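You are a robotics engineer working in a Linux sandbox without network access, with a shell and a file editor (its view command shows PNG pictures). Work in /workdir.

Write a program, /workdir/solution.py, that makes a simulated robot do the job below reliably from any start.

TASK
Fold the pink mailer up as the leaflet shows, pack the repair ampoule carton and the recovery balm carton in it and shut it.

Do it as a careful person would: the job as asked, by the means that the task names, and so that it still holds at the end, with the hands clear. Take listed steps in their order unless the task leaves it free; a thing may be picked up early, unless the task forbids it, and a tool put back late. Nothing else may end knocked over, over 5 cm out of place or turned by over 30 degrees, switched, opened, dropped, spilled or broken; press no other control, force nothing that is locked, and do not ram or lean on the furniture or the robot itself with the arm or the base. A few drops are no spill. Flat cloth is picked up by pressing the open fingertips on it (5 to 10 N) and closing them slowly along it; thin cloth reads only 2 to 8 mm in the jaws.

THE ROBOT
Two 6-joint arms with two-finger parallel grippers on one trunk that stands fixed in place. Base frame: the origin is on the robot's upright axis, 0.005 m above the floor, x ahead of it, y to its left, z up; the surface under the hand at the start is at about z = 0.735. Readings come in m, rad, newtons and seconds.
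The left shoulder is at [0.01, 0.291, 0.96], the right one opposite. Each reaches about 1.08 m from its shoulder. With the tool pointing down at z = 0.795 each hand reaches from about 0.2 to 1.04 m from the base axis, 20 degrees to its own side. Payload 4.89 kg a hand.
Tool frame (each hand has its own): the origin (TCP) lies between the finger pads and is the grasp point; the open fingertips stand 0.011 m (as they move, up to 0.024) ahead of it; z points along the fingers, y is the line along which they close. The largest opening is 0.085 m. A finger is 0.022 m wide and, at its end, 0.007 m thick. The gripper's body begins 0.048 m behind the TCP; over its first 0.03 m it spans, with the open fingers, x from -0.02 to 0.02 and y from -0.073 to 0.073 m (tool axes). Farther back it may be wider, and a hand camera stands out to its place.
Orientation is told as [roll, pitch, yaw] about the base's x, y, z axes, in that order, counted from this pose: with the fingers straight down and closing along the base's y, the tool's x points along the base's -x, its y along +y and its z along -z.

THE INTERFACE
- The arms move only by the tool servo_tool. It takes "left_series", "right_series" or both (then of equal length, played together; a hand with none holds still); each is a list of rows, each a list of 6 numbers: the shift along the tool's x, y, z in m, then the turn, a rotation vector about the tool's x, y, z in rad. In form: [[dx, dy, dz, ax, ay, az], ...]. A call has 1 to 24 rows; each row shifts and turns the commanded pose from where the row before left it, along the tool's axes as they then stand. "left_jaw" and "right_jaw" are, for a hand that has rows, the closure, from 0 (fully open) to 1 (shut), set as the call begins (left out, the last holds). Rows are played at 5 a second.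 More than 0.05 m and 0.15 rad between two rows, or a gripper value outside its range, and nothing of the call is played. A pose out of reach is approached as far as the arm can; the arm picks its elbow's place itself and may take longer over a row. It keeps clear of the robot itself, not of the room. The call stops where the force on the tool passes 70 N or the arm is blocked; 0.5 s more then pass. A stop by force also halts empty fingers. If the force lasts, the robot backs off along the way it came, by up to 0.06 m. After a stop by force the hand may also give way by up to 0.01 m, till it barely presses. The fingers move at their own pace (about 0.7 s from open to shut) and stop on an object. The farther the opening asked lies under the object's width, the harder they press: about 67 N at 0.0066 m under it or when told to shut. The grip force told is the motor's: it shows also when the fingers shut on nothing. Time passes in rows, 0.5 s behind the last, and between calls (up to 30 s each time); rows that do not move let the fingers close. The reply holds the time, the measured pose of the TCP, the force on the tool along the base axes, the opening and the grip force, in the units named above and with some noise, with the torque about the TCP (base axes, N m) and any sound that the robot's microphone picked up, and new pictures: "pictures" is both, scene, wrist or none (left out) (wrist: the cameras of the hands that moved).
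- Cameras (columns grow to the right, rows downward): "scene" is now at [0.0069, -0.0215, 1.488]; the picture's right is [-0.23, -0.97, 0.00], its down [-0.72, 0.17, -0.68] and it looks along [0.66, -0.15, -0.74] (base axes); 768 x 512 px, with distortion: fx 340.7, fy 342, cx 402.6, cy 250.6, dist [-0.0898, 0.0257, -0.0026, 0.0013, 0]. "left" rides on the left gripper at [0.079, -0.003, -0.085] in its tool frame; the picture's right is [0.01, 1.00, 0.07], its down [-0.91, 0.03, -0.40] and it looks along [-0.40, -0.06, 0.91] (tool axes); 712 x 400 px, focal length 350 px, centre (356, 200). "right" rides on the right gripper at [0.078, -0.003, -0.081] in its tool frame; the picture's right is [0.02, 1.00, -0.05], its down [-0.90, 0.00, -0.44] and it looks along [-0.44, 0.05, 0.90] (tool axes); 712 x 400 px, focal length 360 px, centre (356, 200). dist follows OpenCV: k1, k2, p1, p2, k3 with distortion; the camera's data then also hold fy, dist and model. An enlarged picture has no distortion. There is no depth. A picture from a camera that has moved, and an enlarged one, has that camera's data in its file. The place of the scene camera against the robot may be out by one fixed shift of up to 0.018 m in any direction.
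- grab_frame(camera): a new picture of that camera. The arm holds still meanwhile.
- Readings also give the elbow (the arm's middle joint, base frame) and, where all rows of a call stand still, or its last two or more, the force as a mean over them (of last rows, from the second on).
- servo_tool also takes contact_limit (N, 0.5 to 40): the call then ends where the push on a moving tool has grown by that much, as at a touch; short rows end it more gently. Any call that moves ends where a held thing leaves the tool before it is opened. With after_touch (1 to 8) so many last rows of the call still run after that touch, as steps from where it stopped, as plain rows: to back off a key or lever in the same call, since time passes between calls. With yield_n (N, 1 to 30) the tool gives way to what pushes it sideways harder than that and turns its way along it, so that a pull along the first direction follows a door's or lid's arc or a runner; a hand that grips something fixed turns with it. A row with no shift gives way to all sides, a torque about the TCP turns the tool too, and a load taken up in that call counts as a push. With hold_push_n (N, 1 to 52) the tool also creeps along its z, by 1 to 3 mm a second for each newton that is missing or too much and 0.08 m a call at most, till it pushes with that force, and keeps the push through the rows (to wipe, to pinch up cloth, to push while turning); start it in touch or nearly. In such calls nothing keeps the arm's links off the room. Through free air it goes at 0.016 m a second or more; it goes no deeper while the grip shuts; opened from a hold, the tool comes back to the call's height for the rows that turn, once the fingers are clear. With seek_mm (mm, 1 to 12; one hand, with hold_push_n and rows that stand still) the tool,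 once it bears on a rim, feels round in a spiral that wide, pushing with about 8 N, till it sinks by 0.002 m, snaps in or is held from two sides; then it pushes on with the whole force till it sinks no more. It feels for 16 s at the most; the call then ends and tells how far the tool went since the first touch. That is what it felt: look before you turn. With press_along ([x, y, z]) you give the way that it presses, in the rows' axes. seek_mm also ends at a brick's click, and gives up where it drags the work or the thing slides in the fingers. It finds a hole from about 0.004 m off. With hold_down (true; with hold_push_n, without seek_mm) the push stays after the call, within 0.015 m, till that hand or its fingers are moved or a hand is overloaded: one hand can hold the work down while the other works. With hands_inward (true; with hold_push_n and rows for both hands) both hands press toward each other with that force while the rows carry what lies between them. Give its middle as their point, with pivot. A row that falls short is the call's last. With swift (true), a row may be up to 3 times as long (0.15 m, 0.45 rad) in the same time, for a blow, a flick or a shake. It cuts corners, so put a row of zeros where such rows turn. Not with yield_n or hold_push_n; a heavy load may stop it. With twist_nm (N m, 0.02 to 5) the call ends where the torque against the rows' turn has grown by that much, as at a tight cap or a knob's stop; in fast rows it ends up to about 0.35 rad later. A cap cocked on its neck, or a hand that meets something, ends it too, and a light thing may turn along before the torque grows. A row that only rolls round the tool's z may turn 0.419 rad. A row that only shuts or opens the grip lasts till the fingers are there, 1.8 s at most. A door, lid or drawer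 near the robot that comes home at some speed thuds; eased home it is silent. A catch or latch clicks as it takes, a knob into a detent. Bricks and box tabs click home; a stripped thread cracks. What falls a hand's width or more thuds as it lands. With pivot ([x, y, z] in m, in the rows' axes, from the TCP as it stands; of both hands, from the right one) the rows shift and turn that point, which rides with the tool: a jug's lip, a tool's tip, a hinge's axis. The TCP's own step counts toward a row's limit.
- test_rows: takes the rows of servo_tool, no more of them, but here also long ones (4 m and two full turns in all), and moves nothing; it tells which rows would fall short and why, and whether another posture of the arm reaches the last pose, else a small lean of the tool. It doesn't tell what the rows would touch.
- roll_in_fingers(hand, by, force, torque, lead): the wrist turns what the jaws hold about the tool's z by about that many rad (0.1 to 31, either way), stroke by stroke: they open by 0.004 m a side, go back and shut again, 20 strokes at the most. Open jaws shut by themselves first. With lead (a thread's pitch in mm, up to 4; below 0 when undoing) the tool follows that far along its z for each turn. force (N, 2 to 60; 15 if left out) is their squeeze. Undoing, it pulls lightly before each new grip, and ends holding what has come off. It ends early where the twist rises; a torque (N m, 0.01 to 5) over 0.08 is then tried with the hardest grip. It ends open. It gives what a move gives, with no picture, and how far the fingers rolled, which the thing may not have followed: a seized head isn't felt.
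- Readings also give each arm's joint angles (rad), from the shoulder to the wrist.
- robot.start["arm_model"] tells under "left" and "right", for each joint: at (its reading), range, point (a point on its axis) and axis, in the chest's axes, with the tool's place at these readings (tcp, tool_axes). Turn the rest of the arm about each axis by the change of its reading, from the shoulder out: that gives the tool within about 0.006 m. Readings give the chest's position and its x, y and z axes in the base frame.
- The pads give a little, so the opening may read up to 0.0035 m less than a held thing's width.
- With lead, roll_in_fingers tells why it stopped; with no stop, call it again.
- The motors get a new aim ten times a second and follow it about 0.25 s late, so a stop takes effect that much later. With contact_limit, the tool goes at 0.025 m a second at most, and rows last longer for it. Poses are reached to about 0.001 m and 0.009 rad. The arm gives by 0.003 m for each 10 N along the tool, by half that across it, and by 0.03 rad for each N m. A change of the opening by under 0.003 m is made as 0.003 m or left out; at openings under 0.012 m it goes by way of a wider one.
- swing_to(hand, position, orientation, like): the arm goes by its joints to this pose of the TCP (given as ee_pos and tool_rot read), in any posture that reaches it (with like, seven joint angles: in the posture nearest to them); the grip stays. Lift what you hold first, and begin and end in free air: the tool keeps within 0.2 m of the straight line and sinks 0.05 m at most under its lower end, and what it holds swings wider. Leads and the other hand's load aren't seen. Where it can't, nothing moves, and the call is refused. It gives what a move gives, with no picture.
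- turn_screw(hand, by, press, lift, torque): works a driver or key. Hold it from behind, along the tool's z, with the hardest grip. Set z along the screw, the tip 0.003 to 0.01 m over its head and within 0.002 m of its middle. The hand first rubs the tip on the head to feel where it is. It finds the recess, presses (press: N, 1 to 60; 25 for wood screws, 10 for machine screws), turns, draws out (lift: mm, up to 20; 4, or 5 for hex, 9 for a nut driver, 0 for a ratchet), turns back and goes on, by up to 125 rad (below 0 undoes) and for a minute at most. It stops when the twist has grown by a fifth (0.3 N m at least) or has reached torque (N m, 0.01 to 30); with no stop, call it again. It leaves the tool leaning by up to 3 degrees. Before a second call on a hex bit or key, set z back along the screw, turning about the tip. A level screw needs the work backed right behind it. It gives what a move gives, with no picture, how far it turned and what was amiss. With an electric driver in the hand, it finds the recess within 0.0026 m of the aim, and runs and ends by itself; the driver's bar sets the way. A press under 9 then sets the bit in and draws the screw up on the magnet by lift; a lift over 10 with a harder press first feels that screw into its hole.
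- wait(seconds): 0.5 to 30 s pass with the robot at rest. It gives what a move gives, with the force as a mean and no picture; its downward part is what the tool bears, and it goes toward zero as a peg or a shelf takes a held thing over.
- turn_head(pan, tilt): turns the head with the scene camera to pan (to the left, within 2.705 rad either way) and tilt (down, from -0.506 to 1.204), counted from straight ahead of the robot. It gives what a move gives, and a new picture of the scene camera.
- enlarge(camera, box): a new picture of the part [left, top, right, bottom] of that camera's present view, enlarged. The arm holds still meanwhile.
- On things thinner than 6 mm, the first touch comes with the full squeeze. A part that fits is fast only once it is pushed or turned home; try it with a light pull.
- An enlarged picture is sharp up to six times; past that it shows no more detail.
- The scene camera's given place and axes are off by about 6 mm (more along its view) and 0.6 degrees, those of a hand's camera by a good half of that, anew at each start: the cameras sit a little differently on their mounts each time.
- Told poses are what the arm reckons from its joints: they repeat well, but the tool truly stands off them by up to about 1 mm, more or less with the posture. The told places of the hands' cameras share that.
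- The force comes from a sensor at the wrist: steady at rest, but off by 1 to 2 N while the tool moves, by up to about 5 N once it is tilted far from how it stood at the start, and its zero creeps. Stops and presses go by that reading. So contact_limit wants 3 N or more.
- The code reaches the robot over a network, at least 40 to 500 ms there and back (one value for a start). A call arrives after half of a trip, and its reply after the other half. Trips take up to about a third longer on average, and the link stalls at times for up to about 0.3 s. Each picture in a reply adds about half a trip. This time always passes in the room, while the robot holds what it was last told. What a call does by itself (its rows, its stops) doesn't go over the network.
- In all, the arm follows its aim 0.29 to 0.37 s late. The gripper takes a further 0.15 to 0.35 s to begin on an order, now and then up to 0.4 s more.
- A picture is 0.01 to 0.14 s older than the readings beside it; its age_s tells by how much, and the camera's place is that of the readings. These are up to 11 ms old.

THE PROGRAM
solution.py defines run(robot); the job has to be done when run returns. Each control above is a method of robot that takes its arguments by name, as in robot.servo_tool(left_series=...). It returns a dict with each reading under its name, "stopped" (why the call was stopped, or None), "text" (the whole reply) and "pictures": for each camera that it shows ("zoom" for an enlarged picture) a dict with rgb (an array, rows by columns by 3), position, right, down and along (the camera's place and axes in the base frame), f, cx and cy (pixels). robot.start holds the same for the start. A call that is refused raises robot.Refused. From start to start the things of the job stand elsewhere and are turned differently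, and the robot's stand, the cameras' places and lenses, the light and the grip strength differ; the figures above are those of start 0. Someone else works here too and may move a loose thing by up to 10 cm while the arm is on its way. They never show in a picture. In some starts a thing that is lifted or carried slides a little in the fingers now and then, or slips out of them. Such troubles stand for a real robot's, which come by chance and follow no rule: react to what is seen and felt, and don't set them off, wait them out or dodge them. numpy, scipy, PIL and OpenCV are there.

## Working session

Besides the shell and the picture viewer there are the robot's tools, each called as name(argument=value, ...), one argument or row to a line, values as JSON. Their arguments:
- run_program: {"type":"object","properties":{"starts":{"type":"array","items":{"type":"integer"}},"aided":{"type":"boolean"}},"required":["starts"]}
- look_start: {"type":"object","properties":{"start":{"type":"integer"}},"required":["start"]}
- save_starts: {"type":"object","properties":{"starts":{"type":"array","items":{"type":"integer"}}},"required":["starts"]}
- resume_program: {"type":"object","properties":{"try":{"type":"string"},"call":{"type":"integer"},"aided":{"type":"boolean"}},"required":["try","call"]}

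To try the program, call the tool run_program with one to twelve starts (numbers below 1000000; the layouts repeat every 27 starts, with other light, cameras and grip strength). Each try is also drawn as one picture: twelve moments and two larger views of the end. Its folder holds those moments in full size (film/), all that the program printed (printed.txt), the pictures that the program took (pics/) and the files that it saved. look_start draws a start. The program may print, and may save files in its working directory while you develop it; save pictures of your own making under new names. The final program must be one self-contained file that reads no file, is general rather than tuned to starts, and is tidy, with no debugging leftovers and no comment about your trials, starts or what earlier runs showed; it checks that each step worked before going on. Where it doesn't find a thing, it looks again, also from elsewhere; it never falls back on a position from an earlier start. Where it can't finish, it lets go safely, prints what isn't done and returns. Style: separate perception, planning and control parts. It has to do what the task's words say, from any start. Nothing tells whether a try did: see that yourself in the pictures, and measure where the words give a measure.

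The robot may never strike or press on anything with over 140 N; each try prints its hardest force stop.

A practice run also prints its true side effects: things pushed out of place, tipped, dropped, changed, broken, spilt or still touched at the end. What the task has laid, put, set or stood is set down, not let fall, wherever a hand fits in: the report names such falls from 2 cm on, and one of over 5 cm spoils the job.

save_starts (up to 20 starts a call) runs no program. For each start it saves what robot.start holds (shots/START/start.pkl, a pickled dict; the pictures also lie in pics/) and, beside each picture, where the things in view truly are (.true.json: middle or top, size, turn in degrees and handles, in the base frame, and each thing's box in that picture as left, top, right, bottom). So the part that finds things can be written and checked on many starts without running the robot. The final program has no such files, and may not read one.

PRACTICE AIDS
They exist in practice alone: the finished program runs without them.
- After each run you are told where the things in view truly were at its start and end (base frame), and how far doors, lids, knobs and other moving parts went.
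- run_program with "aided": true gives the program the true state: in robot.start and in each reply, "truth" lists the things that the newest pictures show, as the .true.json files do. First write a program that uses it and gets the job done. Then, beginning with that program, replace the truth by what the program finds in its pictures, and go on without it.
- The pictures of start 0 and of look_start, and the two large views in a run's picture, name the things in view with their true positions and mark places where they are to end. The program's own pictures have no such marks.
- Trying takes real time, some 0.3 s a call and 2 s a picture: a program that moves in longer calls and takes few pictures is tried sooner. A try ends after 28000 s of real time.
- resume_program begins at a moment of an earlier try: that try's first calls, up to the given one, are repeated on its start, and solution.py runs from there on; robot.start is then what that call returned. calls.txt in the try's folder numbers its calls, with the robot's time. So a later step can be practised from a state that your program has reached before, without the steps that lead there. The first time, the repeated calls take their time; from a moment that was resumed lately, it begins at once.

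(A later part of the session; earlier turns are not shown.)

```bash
        legs = [inverse(before) @ after for before, after in zip(track, track[1:])]
        return [np.r_[leg[:3, 3] / 1000, Rotation.from_matrix(leg[:3, :3]).as_rotvec()].round(7).tolist()
                for leg in legs]

    def set_jaws(self, jaws, rest=0):
        self.move({}, jaws, rest=rest)

    def lift(self, sides, height, **options):
        return self.move({side: shift(z=height) @ self.aim[side] for side in sides}, **options)

    def press_down(self, sides, force):
        """From 4 mm above a surface, press on it with that force and with none along it."""
        self.lift(sides, 0, rest=2)
        zero = {side: self.force(side) for side in sides}
        self.lift(sides, -6.5, step=2.5, rest=2)
        for _ in range(5):
            goals = {}
            for side in sides:
                felt = self.force(side) - zero[side]
                if abs(felt[2] - force) > 0.15 * force or np.hypot(*felt[:2]) > 1.5:
                    along = felt[:2] * force / max(felt[2], force / 4)
                    goals[side] = shift(*0.25 * along, 0.4 * (felt[2] - force)) @ self.aim[side]
            if not goals:
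                return
            self.move(goals, step=3, rest=2)


E
cat > src/e_job.py <<'E'
SIDE_WALL = ("outer", "top", "inner")


class Job:
    """The leaflet's steps. Each checks its result and raises Failure if it has to be done again."""

    def __init__(self, robot):
        self.arms = Arms(robot)
        self.eyes = Eyes(robot)
        self.frame = None       # of the mailer
        self.edge = None        # of the table
        self.folds = {}         # the creases' angles, as last seen or as expected
        self.holder = None      # the hand that has the front wall
        self.way_back = {}      # for a hand with a carton, the path that puts it back
        self.berths = {}        # the side of the box in which each packed carton lies

    def steps(self):
        yield "find the mailer", self.survey
        yield "raise the back wall", self.raise_back_wall
        yield "raise the front wall", self.raise_front_wall
        for side in (RIGHT, LEFT):
            yield f"fold in the {HAND[side]} ears", partial(self.fold_ears, side)
        for side in SIDES:
            yield f"raise the {HAND[side]} outer wall", partial(self.raise_outer_wall, side)
        for side in SIDES:
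            yield f"lock the {HAND[side]} inner wall", partial(self.lock_inner_wall, side)
        for name in CARTONS:
            yield f"pack the {name}", partial(self.pack, name)
        yield "fold the lid's wings and tuck flap", self.fold_lid_flaps
        yield "shut the lid", self.shut_lid

    # --- Moves and looks that all steps share

    def go(self, paths, jaws=None, **options):
        placed = {side: self.frame @ for_hand(side, np.array(path)) for side, path in paths.items()}
        return self.arms.move(placed, jaws, **options)

    def park(self, *sides):
        paths = {}
        for side in sides or SIDES:
            raised = for_hand(side, inverse(self.frame) @ self.arms.aim[side])
            raised[2, 3] = max(raised[2, 3], 140)
            paths[side] = [raised, PARKED]
        self.go(paths)

    def look(self, *creases):
        """Find the mailer again, and how far these creases are folded."""
        for margin in (50, 200):
            corners = apply(self.frame, np.vstack(faces(self.folds)))
            view = self.eyes.zoom(np.vstack([corners + margin * way for way in (U, -U, V, -V)]))
            fit = find_mailer(view, self.frame, self.folds, creases)
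            if fit:
                self.frame, self.folds = fit.frame, fit.folds
                return
        raise Failure("the mailer is not to be seen as expected")

    def expect(self, crease, least):
        if self.folds.get(crease, 0) < least:
            raise Failure(f"the {crease} crease stands at {self.folds.get(crease, 0):.0f} degrees")

    def hold(self, side):
        """Have this hand hold the front wall upright, taking it over from the other if need be."""
        if self.holder == side and self.arms.opening(side) > 1.5:
            return
        if self.holder and self.arms.opening(self.holder) < 1.5:
            raise Failure("the front wall slipped from the fingers")
        angle = 90 if self.holder else self.folds.get("front", 0)
        near = on_front_wall(angle, 100)
        self.go({side: [shift(z=np.interp(angle, (0, 90), (90, 40))) @ near, near]}, {side: WALL_GAP})
        self.go({side: on_front_wall(angle)}, step=15)
        self.arms.set_jaws({side: SHUT})
        if not 1.5 < self.arms.opening(side) < 6:
            raise Failure("the fingers missed the front wall")
        self.let_go()
        self.holder = side
        if angle < 89:
            self.go({side: arc(on_front_wall, angle, 90)})
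        self.folds["front"] = 90

    def let_go(self):
        side, self.holder = self.holder, None
        if side:
            self.arms.set_jaws({side: WALL_GAP})
            self.park(side)

    def carry(self, frame):
        """Slide the held mailer to another place."""
        self.arms.move({self.holder: frame @ inverse(self.frame) @ self.arms.aim[self.holder]}, step=10)
        self.frame = frame

    def withdraw(self):
        """Put back what is carried, let go of the mailer and take the hands away."""
        way_back, self.way_back, self.holder = self.way_back, {}, None
        for side, path in way_back.items():
            if self.arms.squeeze(side) > 5:
                self.arms.move({side: path[:-1]}, step=25)
                self.arms.move({side: path[-1]}, step=5, contact_limit=4)
        self.arms.set_jaws({side: min(OPEN, self.arms.opening(side) + 16) for side in SIDES})
        if self.frame is not None:
            self.park()

    # --- Finding things

    def survey(self):
        """Find the blank, feel the table's height, and line up all three cameras on the blank."""
        for pan in (None, 0.0, 0.5, -0.5):
            if pan is not None:
                self.eyes.turn_head(pan, 0.8)
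            self.frame = find_blank(self.eyes.grab("scene"))
            if self.frame is not None:
                break
        else:
            raise Failure("no pink blank is in sight")

        self.go(both([on_side_flap(120), on_side_flap(30)]), both(SHUT))
        for side in SIDES:
            if self.go({side: on_side_flap(-30)}, step=5, contact_limit=4):
                raise Failure("the table was not felt under the blank")
        self.frame[2, 3] = np.mean([apply(self.arms.pose(side), HEEL)[2] for side in SIDES]) - 2 * SKIN - 0.5
        self.arms.lift(SIDES, 80)

        views, facing = [], shift(*self.frame[:3, 3]) @ turn(Z, -90)
        for pose in (OVERVIEW, SIDE_VIEW, PARKED):
            self.arms.move({side: facing @ for_hand(side, pose) for side in SIDES}, both(OPEN))
            if pose is not PARKED:
                views += [self.eyes.grab(camera) for camera in HAND.values()]
        views.append(self.eyes.zoom(apply(self.frame, np.vstack(faces({})))))
        fit = fit_outline(views, self.frame, {}, calibrate=True)
        if fit.misfit > 0.8:
            raise Failure("the cameras disagree about the blank")
        self.frame, self.eyes.mounts = fit.frame, fit.mounts
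        self.edge = find_table_edge(views[2:4], self.frame)
        if self.edge is None:
            raise Failure("the table's front edge is not in sight")

    def spot_carton(self, name, views):
        """The carton as the nearest of these cameras sees it, or None."""
        sights = [(view, find_carton(view, self.frame @ shift(y=100), CARTONS[name])) for view in views]
        sights = [(np.linalg.norm(eye_in(view, carton.frame)), carton) for view, carton in sights if carton]
        return min(sights, key=lambda sight: sight[0])[1] if sights else None

    def hand_views(self):
        return [self.eyes.grab(camera) for camera in HAND.values()]

    # --- Walls

    def slide_to_edge(self):
        views = self.hand_views()
        cartons = [self.spot_carton(name, views) for name in CARTONS]
        goal = work_place(self.edge, [carton.frame[:3, 3] for carton in cartons if carton])
        for _ in range(4):
            way = inverse(self.frame) @ goal
            (along, across), yaw = way[:2, 3], heading(way[:, 0])
            if abs(along) < 15 and abs(across) < 4 and abs(yaw) < 1.5:
                return
            self.go(both([on_side_flap(80), on_side_flap(20), on_side_flap(7)]), both(SHUT))
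            self.arms.press_down(SIDES, 8)
            lag = 1 + 4 / np.linalg.norm([along, across, 2 * yaw])
            drags = [self.frame @ shift(part * along, part * across) @ turn(Z, part * yaw) @ inverse(self.frame)
                     for part in sweep(0, lag, 0.15)]
            self.arms.move({side: np.array(drags) @ self.arms.aim[side] for side in SIDES}, step=10)
            self.arms.lift(SIDES, 30, step=15)
            self.frame = goal
            self.park()
            self.look()
        raise Failure("the blank does not stay at the table's edge")

    def raise_back_wall(self):
        """Tip the blank over the table's edge, reach under its lid and fold it up from there."""
        if self.folds.get("back", 0) < 55:
            self.slide_to_edge()
            self.go({LEFT: [on_overhang(110), on_overhang(30)],
                     RIGHT: [shift(z=90) @ under_wing(150), shift(z=30) @ under_wing(150)]}, both(SHUT))
            self.go({LEFT: [on_overhang(height) for height in (6, -5, -13)], RIGHT: under_wing(150)}, step=6)
            self.go({RIGHT: under_wing(68)}, step=14)
            self.go({LEFT: [on_overhang(height) for height in (-5, 5, 35)]}, step=6)
            self.go({LEFT: on_floor(35)})
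            self.go({LEFT: on_floor(7)}, step=8)
            self.arms.press_down([LEFT], 22)
            self.frame = self.frame @ shift(y=-3)
            self.go({RIGHT: arc(under_lid, 11, *[136, 62] * 3)})
            self.go({RIGHT: [shift(80, 20) @ under_lid(62), shift(180, 0, 30) @ under_lid(62)],
                     LEFT: [on_floor(15), shift(0, -30) @ on_floor(40)]})
            self.folds.update({"back": 70, "right wing": 20})
            self.park()
            self.look("back", "right wing")
        self.expect("back", 55)

    def raise_front_wall(self):
        self.hold(LEFT)
        self.go({LEFT: arc(on_front_wall, 90, 120, 90)})
        from_edge = apply(inverse(self.edge), self.frame[:3, 3])[1]
        self.carry(self.frame @ shift(y=max(0, 95 - from_edge)))
        self.look("front")
        self.expect("front", 70)

    def fold_ears(self, side):
        self.hold(-side)
        for end in (BACK, FRONT):
            ear = partial(behind_ear, end)
            self.go({side: [shift(40, 0, 70) @ ear(-35, 75), shift(z=35) @ ear(-35, 75), ear(-35)]}, {side: SHUT})
            self.go({side: [*arc(ear, -35, 144, 145, 60, 144, 145, 70, step=13), shift(70, 0, 15) @ ear(70)]})
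        ears = [f"{HAND[side]} {end} ear" for end in ("front", "back")]
        self.folds.update(dict.fromkeys(ears, 75))
        overlay = Overlay(self.eyes.grab(HAND[side]), self.frame)
        self.folds.update({name: overlay.best_fold(self.frame, self.folds, name) for name in ears})
        self.park(side)
        self.look("back")
        for name in ears:
            self.expect(name, 40)

    def raise_outer_wall(self, side):
        """Tilt the mailer until the side flap leaves the table, shovel under it and lift it."""
        holder, name = -side, HAND[side] + " outer"
        self.hold(holder)
        held = for_hand(holder, inverse(self.frame) @ self.arms.aim[holder])
        foot, tilt = (92, 8.5) if self.folds.get(HAND[holder] + " outer", 0) > 20 else (222, 6)

        def tilted(angle):
            return turn(V, angle, (foot, 0, 0)) @ held

        def leaning(angle):
            return turn(U, angle, (0, -HALF_DEPTH, SKIN)) @ held

        self.go({side: [scoop(250, 110), scoop(245, 40)]}, {side: OPEN})
        self.go({holder: arc(tilted, 0, tilt, step=1.5), side: scoop(235, 10)})
        self.go({side: scoop(203, 10)}, step=12)
        self.go({holder: arc(tilted, tilt, 0, step=1.5) + arc(leaning, 0, 25)})
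        self.go({side: arc(under_side_flap, 5, 100)})
        self.go({side: [*arc(under_side_flap, 100, 30, step=10), shift(110) @ under_side_flap(30)]})
        self.go({holder: arc(leaning, 25, 0)})
        self.folds[name] = 40
        self.park(side)
        self.look(name, "back")
        self.expect(name, 28)

    def lock_inner_wall(self, side):
        """Roll the inner wall over the ears and press its tabs into the floor's slots."""
        other = -side
        if self.folds.get(HAND[other] + " outer", 0) > 75:
            self.hold(other)
        else:
            self.hold(side)
            back = np.clip(self.folds["back"], 58, 75)
            self.go({other: [on_ears(back, 150), on_ears(back, 74)]}, {other: EARS_GAP})
            self.go({other: [on_ears(back), *arc(on_ears, back, 90), shift(z=-3) @ on_ears(90)]}, step=3)
            self.let_go()

        outside = shift(30) @ against_side_flap(28)
        self.go({side: [shift(z=100) @ outside, outside, *arc(against_side_flap, 27, 90)]}, {side: ROLL_GAP})
        self.go({side: [*arc(over_wall_top, 0, 110, step=10), shift(10) @ astride_side_wall(ROLL_GAP, 26, 0)]}, step=7)
        self.arms.clicks = 0
        for gap, height, lean in PINCHES:
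            self.go({side: astride_side_wall(gap, height, lean)}, {side: gap}, step=2, rest=1)
        for _ in range(6):
            if self.arms.clicks >= 2 or self.arms.force(side)[2] > 48:
                break
            self.arms.lift([side], -6, step=2, rest=1)
        self.go({side: astride_side_wall(gap, 16, 0)}, step=6)
        self.arms.set_jaws({side: 26})
        self.go({side: on_wall_top(85)})
        if self.arms.clicks:
            self.arms.set_jaws({side: SHUT})
            self.go({side: [on_wall_top(height) for height in (68, 58, 57, 75)]}, step=5)
        if not self.holder:
            self.go({other: shift(0, -10, 60) @ on_ears(90)}, step=10)
        self.let_go()
        self.folds.update({f"{HAND[side]} {name}": 90 if self.arms.clicks else 50 for name in SIDE_WALL})
        if self.arms.clicks:
            self.folds.update({name: 89 for name in ("front", "back", HAND[side] + " front ear", HAND[side] + " back ear")})
        self.park()
        self.look(HAND[side] + " outer")
        self.expect(HAND[side] + " outer", 75)

    # --- Cartons

    def seek_carton(self, name):
        for lookout in LOOKOUTS:
            self.go(both(lookout), both(OPEN))
            carton = self.spot_carton(name, self.hand_views())
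            if carton:
                return carton
        raise Failure(f"the {name} is not in sight")

    def is_packed(self, name):
        view = self.eyes.zoom(apply(self.frame, np.vstack(faces(self.folds))))
        return shows_inside(view, self.frame, CARTONS[name])

    def pick_up(self, name):
        carton = self.seek_carton(name)
        side = RIGHT if apply(inverse(self.frame), carton.frame[:3, 3])[0] > 0 else LEFT
        self.park(-side)
        for _ in range(3):
            self.arms.move({side: carton.frame @ CARTON_VIEW})
            before, carton = carton, find_carton(self.eyes.grab(HAND[side]), carton.frame, CARTONS[name], (170, 170))
            if not carton:
                raise Failure(f"the {name} is no longer where it was")
            if np.linalg.norm(carton.frame[:3, 3] - before.frame[:3, 3]) < 10:
                break
        grip = carton.frame @ carton_grip(carton)
        self.arms.move({side: shift(z=24) @ grip}, {side: carton.width + 24}, step=30)
        if not self.arms.move({side: grip}, step=5, contact_limit=6):
            raise Failure(f"the fingers did not get round the {name}")
        for gap in carton.width - np.arange(0, 15, 3.2):
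            self.arms.set_jaws({side: gap}, rest=3)
            if self.arms.squeeze(side) > 18 and self.arms.opening(side) > gap + 2:
                return side, carton
        raise Failure(f"the fingers closed beside the {name}")

    def pack(self, name):
        """Lay the carton in crosswise, lining the box up by a light push on its lid."""
        if name in self.berths and self.is_packed(name):
            return
        hand, carton = self.pick_up(name)
        taken = [side for other, side in self.berths.items() if other != name]
        side = self.berths[name] = -taken[0] if taken else hand
        grip = carton_grip(carton)

        def over_berth(push, height):
            return self.frame @ berth(side, carton, push, height) @ grip

        beside = [self.frame @ shift(hand * 230, -25, height) @ grip for height in (12, 85)]
        route = [carton.frame @ grip, shift(z=12) @ carton.frame @ grip, *beside, over_berth(-25, 85), over_berth(-8, 74)]
        self.way_back = {hand: route[::-1]}
        self.arms.move({hand: route}, step=30, carrying=True)
        self.arms.move({hand: [over_berth(4, 72), over_berth(2.5, 72)]}, step=5, carrying=True)
        self.arms.move({hand: over_berth(2.5, 1)}, step=5, carrying=True, contact_limit=4)
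        if self.arms.pose(hand)[2, 3] > over_berth(0, 18)[2, 3]:
            raise Failure(f"the {name} did not go down to the box's floor")
        self.way_back = {}
        self.arms.set_jaws({hand: self.arms.opening(hand) + 6})
        self.arms.move({hand: [over_berth(2.5, 25), over_berth(0, 80)]}, step=20)
        self.park()
        self.look()
        if not self.is_packed(name):
            raise Failure(f"the {name} is not to be seen in the box")

    # --- Lid

    def pinch_wing(self, side):
        """Fold the wing flat onto the lid twice, so that it springs back no farther than square."""
        start = behind_wing(-25)
        self.go({side: [shift(90, -40, 30) @ start, shift(70) @ start, start]}, {side: WING_GAP})
        for angle in (-25, 60):
            if angle > 0:
                self.release_wing(side)
            self.go({side: arc(behind_wing, angle, 140, step=12)})
            self.go({side: astride_lid(30)}, {side: 30}, step=8)
            self.go({side: astride_lid(WING_PINCH)}, {side: WING_PINCH}, step=5, rest=3)

    def release_wing(self, side):
        self.arms.set_jaws({side: WING_GAP})
        self.go({side: arc(behind_wing, 135, 60, step=13)})

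    def fold_lid_flaps(self):
        clear = shift(90, 0, 30) @ behind_wing(60)
        creasing = partial(on_tuck, 0, attitude=tool(55, spin=0))
        self.hold(LEFT)
        self.pinch_wing(RIGHT)
        self.let_go()
        self.go({LEFT: [shift(150, -20) @ creasing(-25), shift(110) @ creasing(-25), creasing(-25)]}, {LEFT: SHUT})
        self.go({LEFT: [*arc(creasing, -25, 121, 122, 40, step=12), shift(200, 0, 10) @ creasing(40)]})
        self.pinch_wing(LEFT)
        for side in SIDES:
            self.release_wing(side)
            self.go({side: clear})
        self.folds.update({"left wing": 95, "right wing": 95, "tuck": 60})
        self.park()
        self.look("left wing", "right wing", "tuck")
        self.expect("left wing", 65)
        self.expect("right wing", 65)
        self.expect("tuck", 35)

    def shut_lid(self):
        """One finger backs the lid while the other leads the tuck flap in behind the front wall."""
        lid = np.clip(self.folds.get("lid", 0), 0, 48)
        tucked = partial(on_tuck, tuck=120)
        self.go({RIGHT: [shift(190, 20, 60) @ behind_lid(lid), shift(120, 30, 20) @ behind_lid(lid),
                         shift(0, 20, 10) @ behind_lid(lid)],
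                 LEFT: [shift(130, 0, 25) @ on_tuck(lid, 40), shift(z=15) @ on_tuck(lid, 40)]}, both(SHUT))
        self.go({RIGHT: behind_lid(lid), LEFT: on_tuck(lid, 40)}, step=8)
        self.go({LEFT: arc(partial(on_tuck, lid), 40, 120)})
        self.go({LEFT: arc(tucked, lid, 63, step=4), RIGHT: arc(behind_lid, lid, 63, step=4)})
        self.arms.lift([RIGHT], -6, step=3)
        self.go({LEFT: shift(0, -25, 3) @ tucked(63)}, step=4)
        self.go({LEFT: [shift(0, -25, 75) @ tucked(63), on_lid(50), *arc(on_lid, 50, 95, step=3)]}, rest=1)
        self.folds.update({"lid": 90, "tuck": 90})
        self.park()
        self.look("lid")
        self.expect("lid", 85)


def run(robot):
    job = Job(robot)
    steps = list(job.steps())
    for index, (name, step) in enumerate(steps):
        for attempt in range(4):
            try:
                if attempt and index:
                    job.look("front", "lid")
                step()
                break
            except (Failure, robot.Refused) as trouble:
                print(f"Trouble trying to {name}: {trouble}")
                with suppress(Failure, robot.Refused):
                    job.withdraw()
        else:
            print("Not done: " + "; ".join(name for name, _ in steps[index:]))
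            return
    print("The mailer is folded, packed and shut.")
E
python3 - <<'E'
s=open('src/a_geometry.py').read()
s=s.replace("from collections import namedtuple","from collections import namedtuple\nfrom contextlib import suppress\nfrom functools import partial")
s=s.replace("def sin(","def both(value):\n    return dict.fromkeys(SIDES, value)\n\n\ndef sin(")
open('src/a_geometry.py','w').write(s)
s=open('src/b_perception.py').read()
s=s.replace("def find_table_edge",'''def find_blank(view):
    """The rough place of the flat blank anywhere in front of the robot, or None."""
    ahead = shift(750, 0, 738) @ turn(Z, -90)
    overlay = Overlay(view, ahead, half=720)
    frame = overlay.best_frame(ahead, {}, range(-90, 91, 3))
    return frame if overlay.agreement(frame, {}) > 0.8 else None


def find_mailer(view, frame, folds, creases):
    """The fit of the partly folded mailer near its last place, with these creases sought anew; or None."""
    overlay, folds = Overlay(view, frame), dict(folds)
    for yaws in (range(-40, 41, 4), range(-4, 5, 2)):
        frame = overlay.best_frame(frame, folds, yaws)
        for name in creases:
            folds[name] = overlay.best_fold(frame, folds, name)
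    springy = [name for name in ("left outer", "right outer", "back") if 15 < folds.get(name, 0) < 80]
    springy += ["lid", "tuck", "left wing", "right wing"] * (folds.get("back", 0) > 15)
    fit = fit_outline([view], frame, folds, sorted({*creases, *springy}))
    return fit if fit.misfit < 1.5 and overlay.agreement(fit.frame, fit.folds) > 0.6 else None


def find_table_edge''')
s=s.replace("class Eyes:",'''def shows_inside(view, frame, colour):
    """Whether a carton's colour is seen on the box's floor."""
    points = grid(frame @ shift(z=CARTON_HEIGHT), 80, 50, 2)
    tint = colour(*np.moveaxis(view.sample(points) / table_white(view, frame), -1, 0))
    return (cv2.blur(tint, (3, 3)) > 0.03).sum() > 100


class Eyes:''')
open('src/b_perception.py','w').write(s)
E
cat > dv2.py <<'E'


# ---- dev logging (truth is only printed, never used)
np.set_printoptions(suppress=True, linewidth=200, precision=1)
import inspect as _ins, time as _time
_SHORT = lambda n: ''.join(w[0] for w in n.split()[2:]).upper() if n.split()[-1] != 'wing' else n.split()[2][0].upper()+'Wg'
class _Spy:
    def __init__(s, robot):
        s.r = robot; s.start = robot.start; s.Refused = robot.Refused; s.old = {}; s.note(robot.start); s.f = open('log.txt', 'w'); s.job = None
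    def note(s, r): s.seen = {t['name']: t for t in r.get('truth') or []}
    def log(s, *a): print(s.r.count, *a, file=s.f, flush=True)
    def true_frame(s):
        d = s.seen; t = d['pink mailer']; c = np.array(t['centre'])*1000; M = shift(*c)@turn(Z, t['yaw'])
        L = {'front wall': (0,-54), 'back wall': (0,54), 'left outer wall': (-90.7,0), 'right outer wall': (90.7,0)}
        for k, g in (('left', -1), ('right', 1)):
            if abs(d.get(f'pink mailer {k} outer wall', {}).get('now', 9)) < 1: L[k+' wall top'] = (g*153.7, 0); L[k+' inner wall'] = (g*160.7, 0)
        A = [(0,0)]; B = [c[:2]]
        for n, p in L.items():
            if 'pink mailer '+n in d: A.append(p); B.append(np.array(d['pink mailer '+n]['pivot'][:2])*1000)
        A = np.array(A)@[1,1j]; B = np.array(B)@[1,1j]
        if len(A) > 3:
            w = ((B-B.mean())*(A-A.mean()).conj()).sum(); w /= abs(w); o = B.mean()-w*A.mean()
            M = shift(o.real, o.imag, c[2]) @ turn(Z, np.degrees(np.angle(w)))
        return M
    def state(s):
        A = {_SHORT(n): t['now'] for n, t in sorted(s.seen.items()) if 'now' in t and 'mailer' in n}
        ch = {n: v for n, v in A.items() if abs(v-s.old.get(n, 0)) > 2.5}; s.old.update(ch); o = ' '.join(f"{n}={v:.0f}" for n, v in ch.items())
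        if 'pink mailer' in s.seen and s.job and s.job.frame is not None:
            D = inverse(s.job.frame)@s.true_frame(); o += f" @{D[0,3]:.0f},{D[1,3]:.0f},{D[2,3]-2:.0f} y{heading(D[:,0]):.1f}".replace('-0,','0,').replace('-0 ','0 ')
            if s.seen['pink mailer']['tilt']: o += f" t{s.seen['pink mailer']['tilt']}"
        return o
    def __getattr__(s, name):
        def call(**kw):
            r = getattr(s.r, name)(**kw); s.note(r)
            if name == 'servo_tool':
                fr = next((f for f in _ins.stack(0)[1:] if f.function not in ('move','go','lift','set_jaws')))
                odd = [l for l in r['text'].split('\n') if not l.startswith(('time_s','left_','right_','chest','head pan','stopped','stops so')) and 'joints allow' not in l]
                if r['stopped']: odd.insert(0, 'STOP ' + r['stopped'][11:70])
                odd = ' | '.join(odd).replace(', approached as far as the arm can','').replace(' (1 is at the shoulder)','')
                R = s.job.frame[:3,:3].T if s.job.frame is not None else np.eye(3)
                s.log(f'{fr.function[-12:]}:{fr.lineno-fr.frame.f_code.co_firstlineno}', *[f"{h[0]}{','.join(str(int(round(x))) for x in R@r[h+'_force'])} w{1000*r[h+'_width']:.0f}" for h in ('left','right') if h+'_series' in kw or np.linalg.norm(r[h+'_force']) > 6], s.state(), '!'+odd[:170] if odd else '')
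                if 'reach' in odd: print(s.r.count, fr.function, odd[:150])
            return r
        return call
_look = Job.look
def _look2(self, *c):
    spy = self.arms.robot; before = dict(self.folds)
    try: _look(self, *c)
    finally: spy.log('LOOK', {k: round(float(v)) for k, v in self.folds.items() if k in c or abs(v-before.get(k,0)) > 3}, spy.state())
Job.look = _look2
_init = Job.__init__
def _init2(self, robot): _init(self, robot); robot.job = self
Job.__init__ = _init2
_withdraw = Job.withdraw
def _withdraw2(self):
    spy = self.arms.robot; spy.log('TROUBLE', _sys.exc_info()[1]); spy.troubles = spy.__dict__.get('troubles', 0)+1; print('at call', spy.r.count)
    if spy.troubles > MAX_TROUBLES: raise KeyboardInterrupt
    _withdraw(self)
Job.withdraw = _withdraw2
_run0 = run
def run(robot):
    with suppress(KeyboardInterrupt): _run0(_Spy(robot))
E
cat > mk.sh <<'E'
#!/bin/bash
# mk.sh [max troubles] [try call] : logging build;  mk.sh final : clean build
cd /workdir/dev
if [ "$1" = final ]; then cat src/*.py > ../solution.py
else { cat src/*.py dv2.py; echo "MAX_TROUBLES = ${1:-1}"; echo "RESUME = ('$2', ${3:-0})"; cat tape.py; } > ../solution.py; fi
python3 -m py_compile ../solution.py
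E
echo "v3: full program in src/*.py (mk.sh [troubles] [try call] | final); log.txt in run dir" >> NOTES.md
python3 - <<'E'
from ld import *
import time
T=load('029_start0'); names={'back wall':'back','front wall':'front','lid':'lid','tuck flap':'tuck'}
for h in ('left','right'): names.update({f'{h} outer wall':f'{h} outer',f'{h} wall top':f'{h} top',f'{h} inner wall':f'{h} inner',f'{h} lid wing':f'{h} wing',f'{h} front ear':f'{h} front ear',f'{h} back ear':f'{h} back ear'})
folds={}; o=[]
for i,(n,k,r) in enumerate(T):
    for t in r.get('truth',[]):
        if t['name'][12:] in names and 'now' in t: folds[names[t['name'][12:]]]=t['now']
    if n=='enlarge':
        v=View(r['pictures']['zoom'],'scene'); F=tframe(r); t=time.time(); f=find_mailer(v,F@shift(10,-20)@turn(Z,7),folds,('lid',))
        if f: D=inverse(F)@f.frame; print(i,D[:2,3],round(heading(D[:,0]),1),round(f.misfit,2),{k:round(x-folds.get(k,0)) for k,x in f.folds.items() if abs(x-folds.get(k,0))>3},round(time.time()-t,1),[bool(shows_inside(v,f.frame,c)) for c in CARTONS.values()]); o.append(cv2.resize(draw(v,f.frame,f.folds),None,fx=.5,fy=.5,interpolation=cv2.INTER_AREA))
        else: print(i,None)
sheet(o[:3]+o[4:5]+o[6:7]+o[-5:-4]+o[-1:]+[cv2.resize(pinkness(v,F)*128,None,fx=.5,fy=.5)],4)
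E
```

```text
25 [-11.62  10.93] -0.2 0.78 {} 0.4 [False, False]
39 [-2.22  7.39] 0.2 0.98 {'back': -5} 0.3 [False, False]
41 [-2.23  7.87] 0.7 0.79 {'back': -4, 'lid': -9} 0.4 [False, False]
51 [-4.03  8.35] 0.6 0.91 {'lid': -9} 0.4 [False, False]
92 [-2.73  8.03] 1.5 0.79 {'lid': -9} 0.3 [False, False]
157 None
165 [-9.32  7.53] 0.6 1.08 {'lid': -6} 0.3 [True, False]
175 None
179 [-9.55  9.36] 0.5 1.28 {'lid': -5} 0.3 [True, True]
221 [-5.65  6.8 ] 0.1 1.07 {'lid': -6} 0.3 [True, True]
234 [-6.11  8.99] 2.3 1.27 {'lid': -3} 0.2 [False, True]
240 None
250 [-9.67 12.45] 3.0 1.4 {'lid': 28} 0.2 [False, False]
252 None
```

View /workdir/pics/m.png

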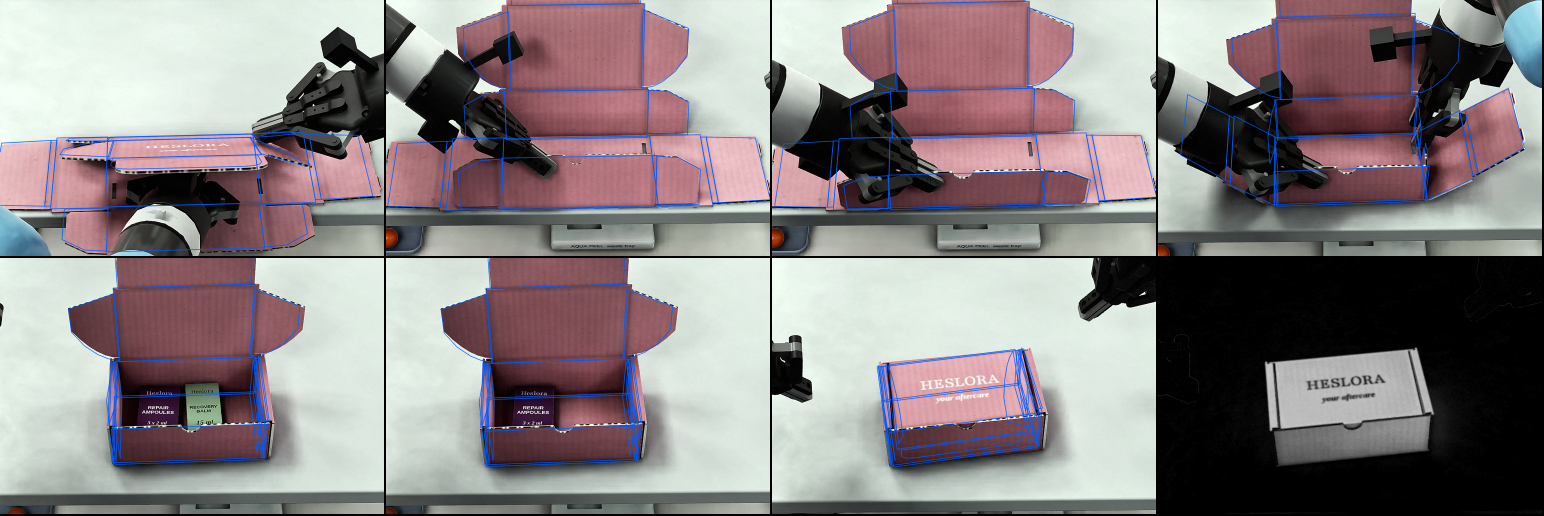

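```bash
cd /workdir/dev && wc -l src/*.py && cat mk.sh && cat src/a_geometry.py src/b_model.py
```

```text
   71 src/a_geometry.py
   68 src/b_model.py
  308 src/b_perception.py
  222 src/c_planning.py
  110 src/d_control.py
  410 src/e_job.py
 1189 total
#!/bin/bash
# mk.sh [max troubles] [try call] : logging build;  mk.sh final : clean build
cd /workdir/dev
if [ "$1" = final ]; then cat src/*.py > ../solution.py
else { cat src/*.py dv2.py; echo "MAX_TROUBLES = ${1:-1}"; echo "RESUME = ('$2', ${3:-0})"; cat tape.py; } > ../solution.py; fi
python3 -m py_compile ../solution.py
import re
from collections import namedtuple
from contextlib import suppress
from functools import partial

import cv2
import numpy as np
from scipy import ndimage
from scipy.optimize import least_squares
from scipy.spatial.transform import Rotation

# ============================================================================
# Geometry
# ============================================================================

U, V, Z = np.eye(3)
LEFT, RIGHT = -1, 1
SIDES = (LEFT, RIGHT)
HAND = {LEFT: "left", RIGHT: "right"}


class Failure(Exception):
    """A step that could not be made to work."""


def both(value):
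    return dict.fromkeys(SIDES, value)


def sin(degrees):
    return np.sin(np.radians(degrees))


def cos(degrees):
    return np.cos(np.radians(degrees))


def heading(vector):
    return np.degrees(np.arctan2(vector[1], vector[0]))


def wrap(degrees, period=360):
    return (degrees + period / 2) % period - period / 2


def shift(x=0.0, y=0.0, z=0.0):
    pose = np.eye(4)
    pose[:3, 3] = x, y, z
    return pose


def turn(axis, degrees, about=(0, 0, 0)):
    pose = np.eye(4)
    pose[:3, :3] = cv2.Rodrigues(np.radians(degrees) * np.asarray(axis, float))[0]
    pose[:3, 3] = about - pose[:3, :3] @ about
    return pose


def apply(pose, points):
    return np.asarray(points, float) @ pose[:3, :3].T + pose[:3, 3]


def inverse(pose):
    return np.linalg.inv(pose)


def sweep(start, end, step=7.0):
    """Values from just after start up to end, at most step apart."""
    return np.linspace(start, end, int(np.ceil(abs(end - start) / step)) + 1)[1:]


# ============================================================================
# The mailer
# ============================================================================
# Its frame: the origin on the table under the floor's middle, u to the right, v towards the lid.

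SKIN = 1.5                  # half the card's thickness
HALF_DEPTH = 54.0           # to the creases of the front and back walls
HALF_WIDTH = 90.7           # to the creases of the outer walls
WALL = 63.0
RIM = WALL + SKIN
LID = 105.0
EAR_CREASE = 87.5
WING_CREASE = 79.2

Panel = namedtuple("Panel", "parent crease axis outline")


def cut_panels():
    """The flat blank: each panel with the panel it hangs on, its crease and its outline."""
    def panel(parent, crease, axis, outline, mirror=(1, 1)):
        flat = np.array([crease, *outline], float) * mirror
        points = np.column_stack([flat, np.full(len(flat), SKIN)])
        return Panel(parent, points[0], axis, points[1:])

    def whole(half):
        return half + [(-u, v) for u, v in reversed(half)]

    def strip(start, end, half):
        return [(start, -half), (end, -half), (end, half), (start, half)]

    wall = whole([(87.5, 54), (87.5, 117)])
    tuck = whole([(75.5, 222), (75.5, 259), (72.5, 269), (65.5, 276), (56, 278.5)])
    ear = [(87.5, 56.5), (137.5, 56.5), (137.5, 99.5), (112, 114), (87.5, 116)]
    wing = [(79.2, 118.5), (93, 122), (105, 129), (120, 143), (133.3, 164), (133.3, 196), (79.2, 215)]
    inner = [(160.7, -51), (221.5, -48), (221.5, 48), (160.7, 51)]
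    panels = {
        "floor": panel(None, (0, 0), U, strip(-90.7, 90.7, 54)),
        "front": panel("floor", (0, 54), -U, wall, (1, -1)),
        "back": panel("floor", (0, 54), U, wall),
        "lid": panel("back", (0, 117), U, whole([(80.5, 117), (80.5, 222)])),
        "tuck": panel("lid", (0, 222), U, tuck),
    }
    for side, name in HAND.items():
        axis, mirror = -side * V, (side, 1)
        panels.update({
            name + " front ear": panel("front", (87.5, 0), axis, ear, (side, -1)),
            name + " back ear": panel("back", (87.5, 0), axis, ear, mirror),
            name + " wing": panel("lid", (79.2, 0), axis, wing, mirror),
            name + " outer": panel("floor", (90.7, 0), axis, strip(90.7, 153.7, 55), mirror),
            name + " top": panel(name + " outer", (153.7, 0), axis, strip(153.7, 160.7, 51), mirror),
            name + " inner": panel(name + " top", (160.7, 0), axis, inner, mirror),
        })
    return panels


PANELS = cut_panels()


def faces(folds, eye=(0, 0, 1000)):
    """Outlines of the faces turned towards the eye, with the creases folded by these angles."""
    placed, outlines = {None: np.eye(4)}, []
    for name, panel in PANELS.items():
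        placed[name] = placed[panel.parent] @ turn(panel.axis, folds.get(name, 0), panel.crease)
        towards = np.sign(apply(inverse(placed[name]), eye)[2])
        outlines.append(apply(placed[name], panel.outline + towards * SKIN * Z))
    return outlines
```

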